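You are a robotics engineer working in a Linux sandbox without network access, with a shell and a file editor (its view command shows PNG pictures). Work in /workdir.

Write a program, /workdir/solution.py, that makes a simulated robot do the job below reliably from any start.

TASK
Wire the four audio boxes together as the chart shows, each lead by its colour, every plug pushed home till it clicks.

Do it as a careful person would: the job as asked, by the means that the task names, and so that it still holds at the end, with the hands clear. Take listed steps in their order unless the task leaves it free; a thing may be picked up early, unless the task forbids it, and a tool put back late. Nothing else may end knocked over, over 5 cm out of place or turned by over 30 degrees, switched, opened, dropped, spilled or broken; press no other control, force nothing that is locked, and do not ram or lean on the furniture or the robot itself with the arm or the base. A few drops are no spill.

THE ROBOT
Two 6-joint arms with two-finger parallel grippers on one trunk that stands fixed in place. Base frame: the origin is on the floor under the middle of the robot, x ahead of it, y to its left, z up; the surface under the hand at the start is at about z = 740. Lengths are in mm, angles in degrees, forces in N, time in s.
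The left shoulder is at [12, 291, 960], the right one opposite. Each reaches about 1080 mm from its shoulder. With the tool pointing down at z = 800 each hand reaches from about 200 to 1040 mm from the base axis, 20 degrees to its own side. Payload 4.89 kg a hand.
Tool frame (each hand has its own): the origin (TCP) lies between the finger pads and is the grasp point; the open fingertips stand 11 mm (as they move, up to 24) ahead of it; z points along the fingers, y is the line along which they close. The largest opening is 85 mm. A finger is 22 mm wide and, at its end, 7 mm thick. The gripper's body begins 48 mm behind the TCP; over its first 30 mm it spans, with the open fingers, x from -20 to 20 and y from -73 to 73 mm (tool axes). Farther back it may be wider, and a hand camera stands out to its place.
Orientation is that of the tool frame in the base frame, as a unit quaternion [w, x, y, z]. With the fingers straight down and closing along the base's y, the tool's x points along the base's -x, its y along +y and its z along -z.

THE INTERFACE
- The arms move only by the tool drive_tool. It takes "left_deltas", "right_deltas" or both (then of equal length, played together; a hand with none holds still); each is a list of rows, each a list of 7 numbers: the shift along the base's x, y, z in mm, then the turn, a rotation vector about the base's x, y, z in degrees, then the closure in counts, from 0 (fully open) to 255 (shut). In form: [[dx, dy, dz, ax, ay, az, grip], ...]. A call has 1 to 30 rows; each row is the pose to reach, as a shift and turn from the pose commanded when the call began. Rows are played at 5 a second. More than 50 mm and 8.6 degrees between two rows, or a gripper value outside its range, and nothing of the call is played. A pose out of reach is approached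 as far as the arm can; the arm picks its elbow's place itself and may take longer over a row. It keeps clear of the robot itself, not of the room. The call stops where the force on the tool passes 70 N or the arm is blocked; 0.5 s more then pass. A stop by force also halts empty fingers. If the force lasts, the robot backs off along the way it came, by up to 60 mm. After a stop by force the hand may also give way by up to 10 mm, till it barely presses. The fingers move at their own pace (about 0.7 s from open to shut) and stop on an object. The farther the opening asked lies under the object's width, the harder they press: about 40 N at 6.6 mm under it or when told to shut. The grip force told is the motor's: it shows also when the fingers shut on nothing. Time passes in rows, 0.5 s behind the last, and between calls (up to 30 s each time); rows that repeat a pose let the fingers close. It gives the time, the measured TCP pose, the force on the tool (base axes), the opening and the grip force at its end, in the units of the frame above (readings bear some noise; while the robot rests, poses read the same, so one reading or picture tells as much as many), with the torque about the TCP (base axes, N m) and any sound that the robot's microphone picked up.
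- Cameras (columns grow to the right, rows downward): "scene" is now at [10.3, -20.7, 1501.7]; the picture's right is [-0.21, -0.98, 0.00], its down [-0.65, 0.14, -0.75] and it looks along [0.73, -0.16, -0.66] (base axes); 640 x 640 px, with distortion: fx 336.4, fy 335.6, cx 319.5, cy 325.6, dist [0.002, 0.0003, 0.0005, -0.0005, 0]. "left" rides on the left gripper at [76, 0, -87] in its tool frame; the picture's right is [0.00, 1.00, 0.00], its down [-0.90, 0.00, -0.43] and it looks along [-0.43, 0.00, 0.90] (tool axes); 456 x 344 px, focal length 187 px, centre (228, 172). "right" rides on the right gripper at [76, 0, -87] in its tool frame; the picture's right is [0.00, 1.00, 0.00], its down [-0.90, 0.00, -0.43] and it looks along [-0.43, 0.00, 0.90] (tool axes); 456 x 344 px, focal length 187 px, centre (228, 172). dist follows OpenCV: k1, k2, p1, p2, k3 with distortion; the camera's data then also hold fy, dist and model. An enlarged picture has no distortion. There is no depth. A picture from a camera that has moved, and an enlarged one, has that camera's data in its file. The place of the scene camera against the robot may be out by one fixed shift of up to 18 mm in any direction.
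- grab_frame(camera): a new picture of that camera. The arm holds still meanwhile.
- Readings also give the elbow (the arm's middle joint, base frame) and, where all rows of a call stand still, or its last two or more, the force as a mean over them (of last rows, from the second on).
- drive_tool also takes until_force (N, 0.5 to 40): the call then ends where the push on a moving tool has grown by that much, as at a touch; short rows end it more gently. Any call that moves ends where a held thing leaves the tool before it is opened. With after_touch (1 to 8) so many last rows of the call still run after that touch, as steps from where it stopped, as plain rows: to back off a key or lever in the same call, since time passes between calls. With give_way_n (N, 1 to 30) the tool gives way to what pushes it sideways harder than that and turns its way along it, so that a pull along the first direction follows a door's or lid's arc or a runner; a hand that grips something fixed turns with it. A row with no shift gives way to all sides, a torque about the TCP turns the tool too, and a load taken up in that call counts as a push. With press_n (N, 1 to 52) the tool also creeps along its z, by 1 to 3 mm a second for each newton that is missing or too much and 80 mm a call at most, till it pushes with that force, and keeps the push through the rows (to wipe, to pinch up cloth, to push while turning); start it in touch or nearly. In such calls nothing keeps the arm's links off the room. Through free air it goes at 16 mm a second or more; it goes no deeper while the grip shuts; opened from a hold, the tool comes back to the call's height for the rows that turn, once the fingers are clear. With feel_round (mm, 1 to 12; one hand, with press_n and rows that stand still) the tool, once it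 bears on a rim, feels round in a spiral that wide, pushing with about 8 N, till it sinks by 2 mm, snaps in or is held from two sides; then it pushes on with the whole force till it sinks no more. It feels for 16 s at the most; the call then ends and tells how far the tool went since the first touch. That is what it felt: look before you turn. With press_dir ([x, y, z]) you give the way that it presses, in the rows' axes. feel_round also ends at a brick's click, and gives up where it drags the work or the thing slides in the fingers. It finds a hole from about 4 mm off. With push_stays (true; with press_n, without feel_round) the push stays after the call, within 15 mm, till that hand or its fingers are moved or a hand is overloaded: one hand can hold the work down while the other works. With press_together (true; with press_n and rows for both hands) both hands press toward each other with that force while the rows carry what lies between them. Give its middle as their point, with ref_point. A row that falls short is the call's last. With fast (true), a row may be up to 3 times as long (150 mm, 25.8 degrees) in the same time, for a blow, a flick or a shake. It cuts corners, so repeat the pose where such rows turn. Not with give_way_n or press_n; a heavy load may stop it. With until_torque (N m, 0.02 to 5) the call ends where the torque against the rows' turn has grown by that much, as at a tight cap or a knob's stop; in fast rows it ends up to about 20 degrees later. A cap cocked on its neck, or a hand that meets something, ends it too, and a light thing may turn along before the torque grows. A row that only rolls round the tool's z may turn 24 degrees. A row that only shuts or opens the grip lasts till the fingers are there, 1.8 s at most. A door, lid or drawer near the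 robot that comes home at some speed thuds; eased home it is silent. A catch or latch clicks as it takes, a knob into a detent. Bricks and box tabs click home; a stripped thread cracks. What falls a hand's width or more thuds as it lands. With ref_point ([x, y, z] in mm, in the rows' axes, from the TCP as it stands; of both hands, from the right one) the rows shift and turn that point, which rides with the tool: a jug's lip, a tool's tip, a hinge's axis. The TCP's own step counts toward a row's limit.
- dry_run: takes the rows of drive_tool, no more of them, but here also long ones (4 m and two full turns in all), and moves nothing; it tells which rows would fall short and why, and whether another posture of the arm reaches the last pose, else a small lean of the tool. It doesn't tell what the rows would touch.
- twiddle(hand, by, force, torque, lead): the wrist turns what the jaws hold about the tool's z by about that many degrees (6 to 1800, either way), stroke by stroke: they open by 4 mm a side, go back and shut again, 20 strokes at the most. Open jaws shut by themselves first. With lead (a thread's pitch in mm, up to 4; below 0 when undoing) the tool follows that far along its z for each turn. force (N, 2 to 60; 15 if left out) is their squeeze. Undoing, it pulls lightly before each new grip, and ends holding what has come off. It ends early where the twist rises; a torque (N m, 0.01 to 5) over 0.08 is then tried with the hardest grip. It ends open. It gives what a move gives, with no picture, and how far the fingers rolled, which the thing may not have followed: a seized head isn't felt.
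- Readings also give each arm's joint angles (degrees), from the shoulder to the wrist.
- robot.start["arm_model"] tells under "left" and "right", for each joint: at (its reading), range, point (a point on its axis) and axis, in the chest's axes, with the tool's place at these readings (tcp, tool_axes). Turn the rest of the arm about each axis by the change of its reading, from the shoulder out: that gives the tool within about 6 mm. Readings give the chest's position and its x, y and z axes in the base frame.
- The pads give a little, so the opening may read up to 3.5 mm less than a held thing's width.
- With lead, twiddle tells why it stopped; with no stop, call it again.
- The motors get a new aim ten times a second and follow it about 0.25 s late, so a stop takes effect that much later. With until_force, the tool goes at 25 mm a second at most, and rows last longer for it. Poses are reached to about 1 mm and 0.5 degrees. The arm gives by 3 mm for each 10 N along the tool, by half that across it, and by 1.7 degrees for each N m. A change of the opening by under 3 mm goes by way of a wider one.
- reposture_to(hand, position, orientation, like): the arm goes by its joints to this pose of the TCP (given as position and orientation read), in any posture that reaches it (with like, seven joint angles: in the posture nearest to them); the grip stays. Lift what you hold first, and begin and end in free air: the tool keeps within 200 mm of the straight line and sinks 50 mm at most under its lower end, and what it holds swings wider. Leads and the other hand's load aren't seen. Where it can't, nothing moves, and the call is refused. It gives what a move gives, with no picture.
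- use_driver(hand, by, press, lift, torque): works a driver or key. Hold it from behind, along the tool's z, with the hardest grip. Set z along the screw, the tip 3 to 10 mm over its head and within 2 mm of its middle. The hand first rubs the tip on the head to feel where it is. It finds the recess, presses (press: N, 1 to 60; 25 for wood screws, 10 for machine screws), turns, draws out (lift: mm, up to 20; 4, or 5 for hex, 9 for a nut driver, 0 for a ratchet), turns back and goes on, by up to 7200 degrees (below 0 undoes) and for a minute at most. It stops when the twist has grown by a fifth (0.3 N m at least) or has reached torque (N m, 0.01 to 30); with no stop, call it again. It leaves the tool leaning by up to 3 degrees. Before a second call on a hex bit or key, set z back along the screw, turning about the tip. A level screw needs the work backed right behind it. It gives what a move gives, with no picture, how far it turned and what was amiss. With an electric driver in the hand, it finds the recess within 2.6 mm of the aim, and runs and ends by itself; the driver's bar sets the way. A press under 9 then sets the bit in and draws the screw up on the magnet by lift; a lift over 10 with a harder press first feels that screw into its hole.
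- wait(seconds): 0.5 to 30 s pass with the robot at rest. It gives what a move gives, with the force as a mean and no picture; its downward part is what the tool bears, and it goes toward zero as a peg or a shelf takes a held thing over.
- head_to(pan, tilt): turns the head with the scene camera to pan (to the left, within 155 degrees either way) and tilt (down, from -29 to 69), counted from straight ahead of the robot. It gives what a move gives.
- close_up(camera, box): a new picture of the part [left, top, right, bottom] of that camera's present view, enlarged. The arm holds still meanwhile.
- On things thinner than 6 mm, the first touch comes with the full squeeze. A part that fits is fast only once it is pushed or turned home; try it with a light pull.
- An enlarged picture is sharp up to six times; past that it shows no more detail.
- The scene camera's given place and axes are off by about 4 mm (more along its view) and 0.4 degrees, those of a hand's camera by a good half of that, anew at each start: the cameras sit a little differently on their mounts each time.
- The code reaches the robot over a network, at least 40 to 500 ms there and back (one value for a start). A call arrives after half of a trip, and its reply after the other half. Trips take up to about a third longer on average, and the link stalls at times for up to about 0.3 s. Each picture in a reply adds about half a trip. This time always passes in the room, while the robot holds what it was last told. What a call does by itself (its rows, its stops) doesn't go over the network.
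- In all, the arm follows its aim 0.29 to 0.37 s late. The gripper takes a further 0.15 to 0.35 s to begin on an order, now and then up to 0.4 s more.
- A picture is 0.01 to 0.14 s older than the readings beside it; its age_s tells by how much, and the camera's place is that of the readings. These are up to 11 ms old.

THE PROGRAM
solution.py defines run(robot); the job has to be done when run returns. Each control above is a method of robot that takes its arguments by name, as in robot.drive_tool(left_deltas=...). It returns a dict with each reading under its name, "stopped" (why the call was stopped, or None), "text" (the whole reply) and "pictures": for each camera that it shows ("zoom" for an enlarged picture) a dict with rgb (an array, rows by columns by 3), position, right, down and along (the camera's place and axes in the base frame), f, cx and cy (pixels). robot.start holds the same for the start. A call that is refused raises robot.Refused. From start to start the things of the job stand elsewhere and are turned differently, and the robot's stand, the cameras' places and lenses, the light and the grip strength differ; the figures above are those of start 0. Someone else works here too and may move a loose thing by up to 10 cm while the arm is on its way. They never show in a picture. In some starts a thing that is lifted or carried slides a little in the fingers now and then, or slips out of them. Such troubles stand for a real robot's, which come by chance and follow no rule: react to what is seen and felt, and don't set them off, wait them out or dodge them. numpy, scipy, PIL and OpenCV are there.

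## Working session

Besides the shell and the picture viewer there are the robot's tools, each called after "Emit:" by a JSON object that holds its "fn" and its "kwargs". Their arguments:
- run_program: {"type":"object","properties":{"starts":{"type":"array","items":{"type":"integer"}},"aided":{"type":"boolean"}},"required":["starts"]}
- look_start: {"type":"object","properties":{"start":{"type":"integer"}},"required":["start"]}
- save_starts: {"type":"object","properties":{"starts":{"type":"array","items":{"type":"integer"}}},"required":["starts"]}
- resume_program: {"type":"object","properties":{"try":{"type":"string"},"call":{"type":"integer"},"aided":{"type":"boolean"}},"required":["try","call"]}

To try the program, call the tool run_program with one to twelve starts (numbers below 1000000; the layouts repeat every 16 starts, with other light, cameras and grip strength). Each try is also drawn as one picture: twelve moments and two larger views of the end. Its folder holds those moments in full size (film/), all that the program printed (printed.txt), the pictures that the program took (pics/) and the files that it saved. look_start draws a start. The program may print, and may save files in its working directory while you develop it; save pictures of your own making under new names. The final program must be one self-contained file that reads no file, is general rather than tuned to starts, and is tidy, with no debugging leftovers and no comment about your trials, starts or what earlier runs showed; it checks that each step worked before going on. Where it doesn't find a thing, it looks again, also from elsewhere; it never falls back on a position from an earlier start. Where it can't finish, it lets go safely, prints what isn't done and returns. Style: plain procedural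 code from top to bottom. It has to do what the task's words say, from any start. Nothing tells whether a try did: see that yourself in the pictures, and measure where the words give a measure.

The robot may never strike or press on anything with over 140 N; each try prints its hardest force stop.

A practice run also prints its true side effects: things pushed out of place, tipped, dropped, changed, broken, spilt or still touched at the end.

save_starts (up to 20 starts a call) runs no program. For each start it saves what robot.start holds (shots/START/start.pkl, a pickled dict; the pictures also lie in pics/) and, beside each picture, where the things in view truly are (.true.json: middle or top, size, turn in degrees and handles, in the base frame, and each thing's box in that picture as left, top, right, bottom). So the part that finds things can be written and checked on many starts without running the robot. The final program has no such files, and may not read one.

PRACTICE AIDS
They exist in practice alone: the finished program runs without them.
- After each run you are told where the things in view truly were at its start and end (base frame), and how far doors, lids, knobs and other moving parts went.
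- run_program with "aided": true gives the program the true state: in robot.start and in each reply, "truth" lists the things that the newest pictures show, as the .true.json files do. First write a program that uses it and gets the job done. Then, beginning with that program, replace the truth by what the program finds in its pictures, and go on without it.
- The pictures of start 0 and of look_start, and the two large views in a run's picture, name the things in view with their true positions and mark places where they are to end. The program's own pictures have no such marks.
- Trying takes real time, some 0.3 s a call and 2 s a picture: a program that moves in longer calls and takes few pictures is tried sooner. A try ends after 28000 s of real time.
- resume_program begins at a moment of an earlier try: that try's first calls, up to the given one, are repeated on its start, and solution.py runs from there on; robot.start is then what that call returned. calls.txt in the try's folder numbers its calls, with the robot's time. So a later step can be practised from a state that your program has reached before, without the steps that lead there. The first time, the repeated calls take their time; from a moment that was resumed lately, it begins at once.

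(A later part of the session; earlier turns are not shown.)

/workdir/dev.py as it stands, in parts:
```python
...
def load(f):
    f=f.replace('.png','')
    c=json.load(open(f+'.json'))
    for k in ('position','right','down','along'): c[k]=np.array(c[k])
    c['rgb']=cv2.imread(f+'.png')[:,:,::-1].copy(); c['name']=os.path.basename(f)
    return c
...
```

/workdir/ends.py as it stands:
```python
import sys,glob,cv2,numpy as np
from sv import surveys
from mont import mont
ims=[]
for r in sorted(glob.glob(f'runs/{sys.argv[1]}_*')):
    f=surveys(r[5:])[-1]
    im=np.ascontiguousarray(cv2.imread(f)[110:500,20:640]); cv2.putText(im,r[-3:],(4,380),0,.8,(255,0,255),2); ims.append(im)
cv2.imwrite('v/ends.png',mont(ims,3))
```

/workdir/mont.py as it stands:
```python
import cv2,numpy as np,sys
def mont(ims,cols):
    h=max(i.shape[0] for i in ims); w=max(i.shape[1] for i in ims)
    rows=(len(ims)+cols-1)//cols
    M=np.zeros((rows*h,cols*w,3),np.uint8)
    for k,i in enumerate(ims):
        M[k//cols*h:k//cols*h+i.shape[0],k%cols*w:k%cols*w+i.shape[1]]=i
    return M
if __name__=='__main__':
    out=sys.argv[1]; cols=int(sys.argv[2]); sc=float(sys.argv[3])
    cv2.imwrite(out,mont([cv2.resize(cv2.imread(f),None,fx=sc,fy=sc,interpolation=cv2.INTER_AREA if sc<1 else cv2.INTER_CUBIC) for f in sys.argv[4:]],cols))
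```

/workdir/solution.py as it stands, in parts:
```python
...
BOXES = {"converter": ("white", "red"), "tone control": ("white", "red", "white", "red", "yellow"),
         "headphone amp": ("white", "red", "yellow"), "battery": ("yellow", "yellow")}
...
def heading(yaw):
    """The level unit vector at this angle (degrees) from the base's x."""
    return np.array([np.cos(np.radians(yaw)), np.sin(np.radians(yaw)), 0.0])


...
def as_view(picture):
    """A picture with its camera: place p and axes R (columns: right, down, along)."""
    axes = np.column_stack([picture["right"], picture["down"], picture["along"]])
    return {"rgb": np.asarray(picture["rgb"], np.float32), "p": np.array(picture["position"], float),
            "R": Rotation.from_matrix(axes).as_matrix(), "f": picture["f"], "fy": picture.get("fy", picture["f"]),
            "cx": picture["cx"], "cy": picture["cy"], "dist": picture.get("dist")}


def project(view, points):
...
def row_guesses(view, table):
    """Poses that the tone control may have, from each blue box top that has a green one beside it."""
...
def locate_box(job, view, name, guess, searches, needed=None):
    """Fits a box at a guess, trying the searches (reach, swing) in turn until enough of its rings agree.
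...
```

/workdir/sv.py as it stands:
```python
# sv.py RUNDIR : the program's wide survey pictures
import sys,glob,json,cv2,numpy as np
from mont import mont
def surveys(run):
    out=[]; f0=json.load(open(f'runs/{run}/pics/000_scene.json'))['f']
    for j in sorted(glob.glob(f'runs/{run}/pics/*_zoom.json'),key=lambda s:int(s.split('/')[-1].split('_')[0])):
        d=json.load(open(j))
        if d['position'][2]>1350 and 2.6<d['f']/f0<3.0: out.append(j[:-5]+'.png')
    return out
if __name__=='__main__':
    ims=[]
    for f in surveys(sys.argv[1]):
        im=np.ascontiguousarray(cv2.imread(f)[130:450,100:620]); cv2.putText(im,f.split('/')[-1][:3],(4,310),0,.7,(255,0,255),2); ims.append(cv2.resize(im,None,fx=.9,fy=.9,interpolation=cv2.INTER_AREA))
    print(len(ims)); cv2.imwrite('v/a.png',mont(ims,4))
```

```bash
cd /workdir && sed -i "s/cv2.putText(im,r\[-3:\]/cv2.putText(im,r.split('start')[1]/; s/\[110:500,20:640\]/[90:500,20:640]/" ends.py && python ends.py 038 && cat > moved.py <<'E'
import glob,json,cv2,numpy as np,collections
from multiprocessing import Pool
from sv import surveys
import solution as S
def view(f):
    d=json.load(open(f[:-4]+'.json')); d['rgb']=cv2.imread(f)[:,:,::-1]; return S.as_view(d)
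def group(run,f):
    fs=sorted(glob.glob(f'runs/{run}/pics/*_zoom.png'),key=lambda s:int(s.split('/')[-1].split('_')[0])); i=fs.index(f); return [view(x) for x in fs[i+1:i+4]]
def one(run):
    sv=surveys(run); v0=view(sorted(glob.glob(f'runs/{run}/pics/*_scene.png'))[1])
    job={'table':740.,'boxes':{},'seated':set()}; g=S.row_guesses(v0,740.)[0]; V=group(run,sv[0])
    pick=lambda V,p:min(V,key=lambda v:abs(S.project(v,np.r_[p[:2],766])[0]-320))
    for n,r in (("tone control",0),("headphone amp",190),("converter",-180),("battery",330)):
        g=job['boxes'].get('tone control',g); near=g+r*S.heading(g[2]-90)
        job['boxes'][n]=S.locate_box(job,pick(V,near),n,near,((50,18),(130,35)))[0]
    first=dict(job['boxes'])
    for f in sv[1:]:
        V=group(run,f)
        for n,p in job['boxes'].items():
            r=S.locate_box(job,pick(V,p),n,p,((0,0),(30,10)),0.25*len(S.BOXES[n]))
            if r: job['boxes'][n]=r[0]
    return f"{run:18s} goes {len(sv)-1:2d} "+'  '.join(f"{n[:4]} {np.linalg.norm((job['boxes'][n]-first[n])[:2]):4.1f}mm {job['boxes'][n][2]-first[n][2]:5.1f}d" for n in first)
if __name__=='__main__':
    runs=[r[5:] for r in sorted(glob.glob('runs/037_*')+glob.glob('runs/038_*'))]
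    for s in Pool(4).map(one,runs): print(s)
E
timeout 550 python moved.py; cat runs/03[78]_*/calls.txt | awk '{$1="";$2="";$3="";print}' | sort | uniq -c | sort -rn | head; for r in runs/03[78]_*; do cmp $r/solution.py solution.py; done
```

```text
037_start256       goes 13 tone  1.0mm   0.0d  head  0.8mm   0.5d  conv  4.2mm  -0.1d  batt  3.3mm  -0.9d
037_start257       goes 15 tone  0.8mm   0.1d  head  0.8mm   0.5d  conv  1.1mm   0.1d  batt  1.3mm  -0.0d
037_start258       goes 12 tone  0.9mm   0.1d  head  0.8mm   0.4d  conv  0.9mm  -0.2d  batt  3.6mm  -0.0d
037_start259       goes 16 tone  0.2mm  -0.1d  head  1.1mm  -0.0d  conv 20.4mm  -2.4d  batt  1.1mm   0.5d
037_start260       goes 15 tone 16.3mm  -1.7d  head  2.3mm  -0.5d  conv  4.4mm  -0.3d  batt  1.2mm  -0.2d
037_start261       goes 17 tone  1.0mm   0.0d  head  1.0mm   0.2d  conv  3.6mm  -0.6d  batt  1.2mm  -0.1d
037_start262       goes 12 tone  1.2mm   0.0d  head  0.4mm   0.7d  conv  1.1mm   0.1d  batt  2.9mm   0.2d
037_start263       goes 15 tone  1.3mm   0.1d  head  2.2mm   0.8d  conv  3.1mm   0.2d  batt  1.2mm  -0.2d
037_start264       goes 15 tone  2.2mm   0.5d  head  5.2mm  -1.0d  conv  2.3mm  -0.7d  batt  1.2mm   0.0d
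037_start265       goes 18 tone  0.7mm   0.2d  head  0.7mm  -0.1d  conv  4.7mm  -0.0d  batt  1.2mm  -0.0d
037_start266       goes 18 tone  0.9mm   0.2d  head  7.5mm   0.9d  conv  3.0mm  -0.9d  batt  1.9mm   0.4d
037_start267       goes 17 tone  0.7mm   0.3d  head  0.9mm   0.3d  conv  1.3mm   0.9d  batt  1.1mm  -0.7d
038_start10059     goes 18 tone  0.9mm   0.1d  head  0.9mm   0.2d  conv  5.1mm   0.6d  batt  1.0mm   0.4d
038_start11066     goes 15 tone  0.9mm   0.3d  head  2.9mm   0.7d  conv  3.5mm   1.3d  batt  2.4mm  -0.4d
038_start12071     goes 15 tone  1.3mm   0.0d  head  1.3mm   1.0d  conv  4.9mm  -2.1d  batt  1.0mm  -0.6d
038_start268       goes 13 tone  1.1mm  -0.4d  head  0.9mm   0.4d  conv  1.0mm   0.2d  batt  2.1mm   0.2d
038_start269       goes 15 tone  2.2mm   0.6d  head  1.2mm   0.5d  conv  1.1mm  -0.1d  batt  1.1mm   0.0d
038_start270       goes 14 tone 22.6mm  -1.0d  head  0.9mm   0.3d  conv  1.1mm   0.1d  batt  2.0mm  -0.1d
038_start271       goes 13 tone  1.6mm   0.3d  head  1.1mm   0.1d  conv  1.2mm   0.3d  batt  1.0mm  -0.3d
038_start5004      goes 13 tone  3.5mm   0.7d  head  0.3mm   0.3d  conv  0.7mm  -0.3d  batt  1.9mm   0.2d
038_start6013      goes 13 tone  0.4mm   0.0d  head  1.8mm   1.6d  conv  0.6mm   0.3d  batt  1.2mm  -0.1d
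038_start7022      goes 14 tone  4.0mm  -1.6d  head  0.9mm   0.2d  conv  1.0mm   0.1d  batt  6.0mm  -0.5d
038_start8031      goes 13 tone  1.4mm   0.6d  head  0.5mm   0.8d  conv  0.8mm   0.7d  batt  1.3mm  -0.1d
038_start9041      goes 15 tone  0.9mm   0.2d  head  1.2mm   0.1d  conv  1.5mm   0.9d  batt  1.2mm  -0.0d
   6950    drive_tool
   3146    close_up
    611    dry_run
    360    wait
     24    grab_frame
```

View /workdir/v/ends.png

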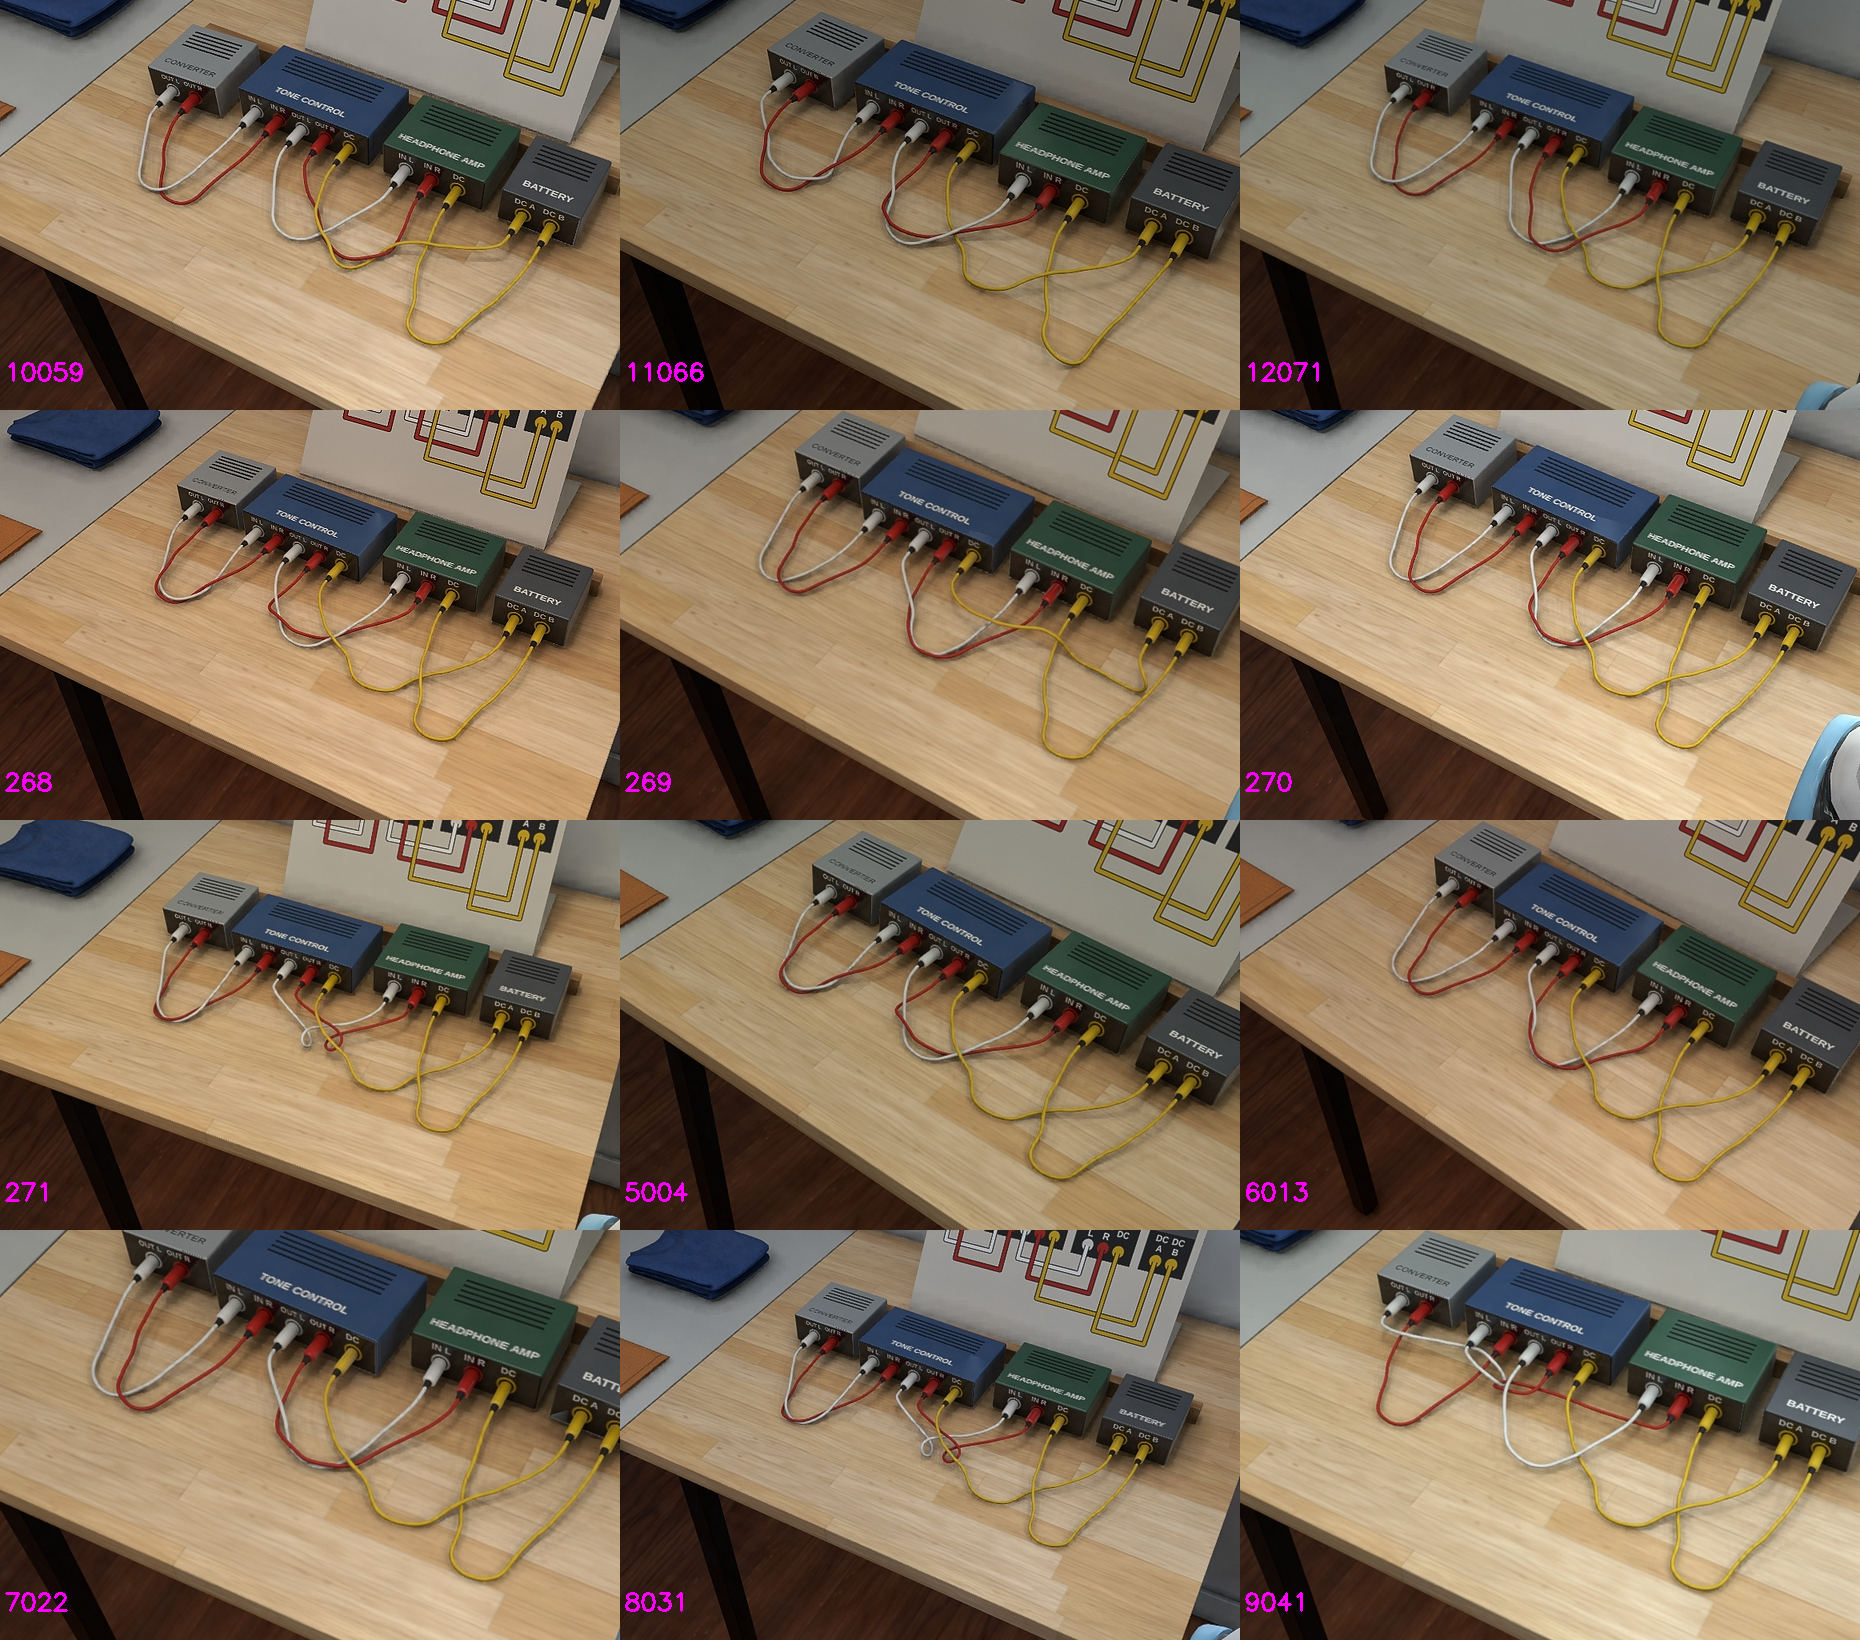

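```bash
cd /workdir && cat > moved2.py <<'E'
from moved import *
from mont import mont
ims=[]
for run in ('037_start259','037_start260','038_start270'):
    sv=surveys(run); v0=view(sorted(glob.glob(f'runs/{run}/pics/*_scene.png'))[1])
    job={'table':740.,'boxes':{},'seated':set()}; g=S.row_guesses(v0,740.)[0]; V=group(run,sv[0])
    pick=lambda V,p:min(V,key=lambda v:abs(S.project(v,np.r_[p[:2],766])[0]-320))
    for n,r in (("tone control",0),("headphone amp",190),("converter",-180),("battery",330)):
        g=job['boxes'].get('tone control',g); near=g+r*S.heading(g[2]-90)
        job['boxes'][n]=S.locate_box(job,pick(V,near),n,near,((50,18),(130,35)))[0]
    for k,f in enumerate(sv[1:]):
        V=group(run,f)
        for n,p in job['boxes'].items():
            r=S.locate_box(job,pick(V,p),n,p,((0,0),(30,10)),0.25*len(S.BOXES[n]))
            if r:
                d=r[0]-p
                if np.linalg.norm(d[:2])>6:
                    print(run,k+1,f[-12:],n,'in %.1f right %.1f turn %.1f'%(d[:2]@S.heading(p[2])[:2],d[:2]@S.heading(p[2]-90)[:2],d[2]),r[1].round(2))
                    for x in (sv[k],f):
                        im=np.ascontiguousarray(cv2.imread(x)[110:480,60:640]); cv2.putText(im,run[-3:]+' '+x[-12:-9],(4,360),0,.8,(255,0,255),2); ims.append(im)
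                job['boxes'][n]=r[0]
cv2.imwrite('v/moved.png',mont(ims,2))
E
python moved2.py
```

```text
037_start259 9 360_zoom.png converter in 19.5 right -2.2 turn -3.1 [0.47 0.19]
037_start260 5 247_zoom.png tone control in 13.9 right 4.3 turn -2.6 [0.39 1.   1.   0.14 0.58]
038_start270 8 318_zoom.png tone control in 19.4 right 6.9 turn -2.0 [0.31 1.   0.11 0.14 1.  ]
```

View /workdir/v/moved.png

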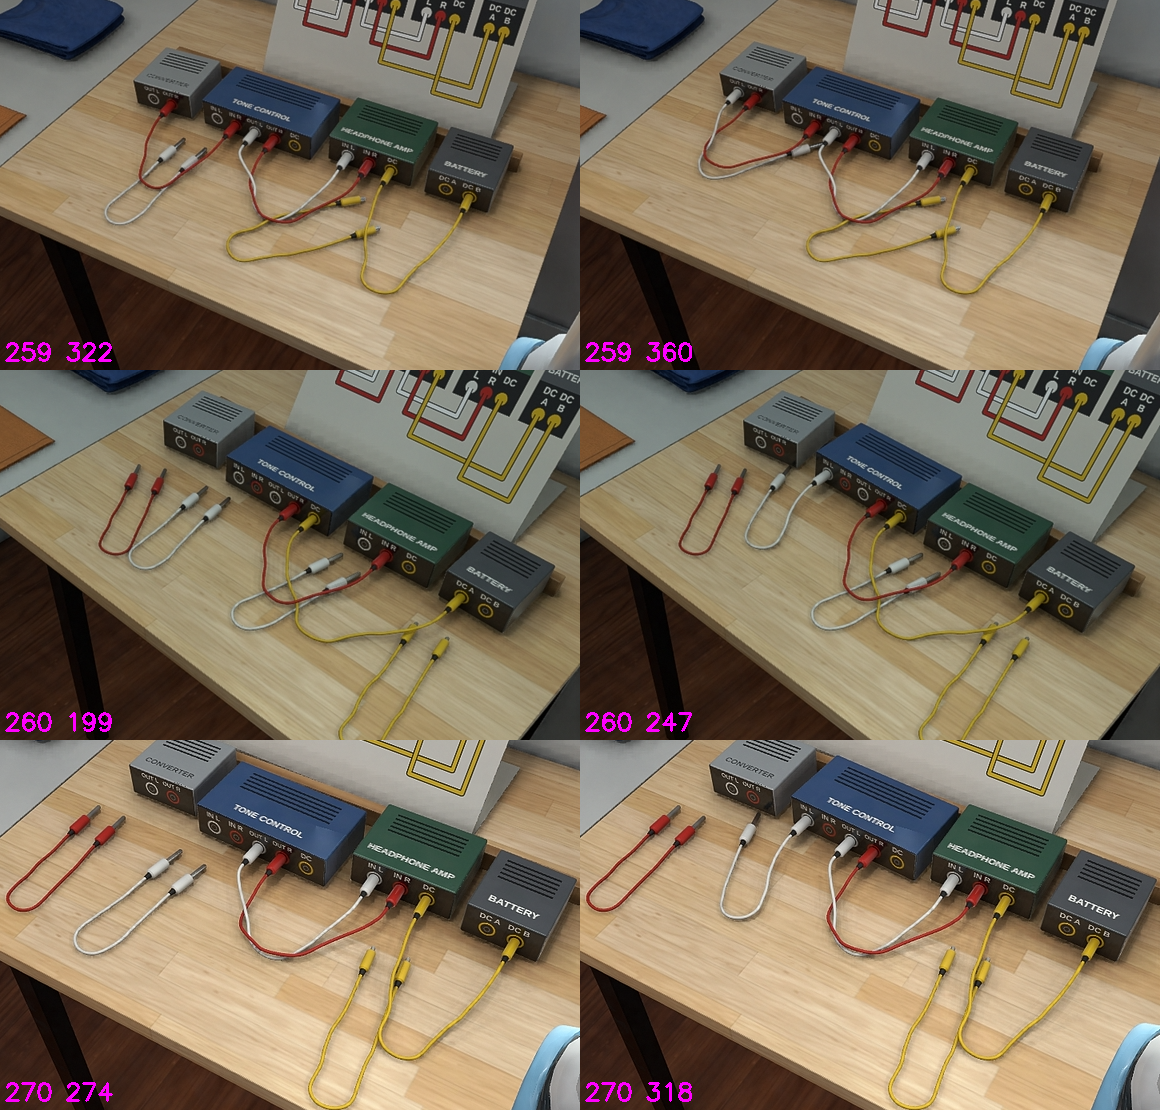

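```bash
cd /workdir && grep -nE "open\(|imwrite|imread|pickle|json|truth|dbg|DEBUG|print\(|^import|^from|time\." solution.py; cmp solution.py runs/038_start12071/solution.py && echo same-as-tested; mkdir -p /tmp/alone && cp solution.py /tmp/alone/ && cd /tmp/alone && python -c "import solution; print(solution.run)"
```

```text
1:"""Wires the converter, tone control, headphone amp and battery together, one plug at a time.
7:import itertools
9:import cv2
10:import numpy as np
11:from scipy import ndimage
12:from scipy.optimize import least_squares
13:from scipy.spatial.transform import Rotation
1852:        print(f"Not finished, as {reason}. No plug has clicked home in: {socket_names(empty)}.")
1854:        print(f"All plugs have clicked, but none is seen home now in: {socket_names(job['doubtful'])}.")
1856:        print("All twelve plugs have clicked and are seen home.")
same-as-tested
<function run at 0x7fd5f28ee980>
```

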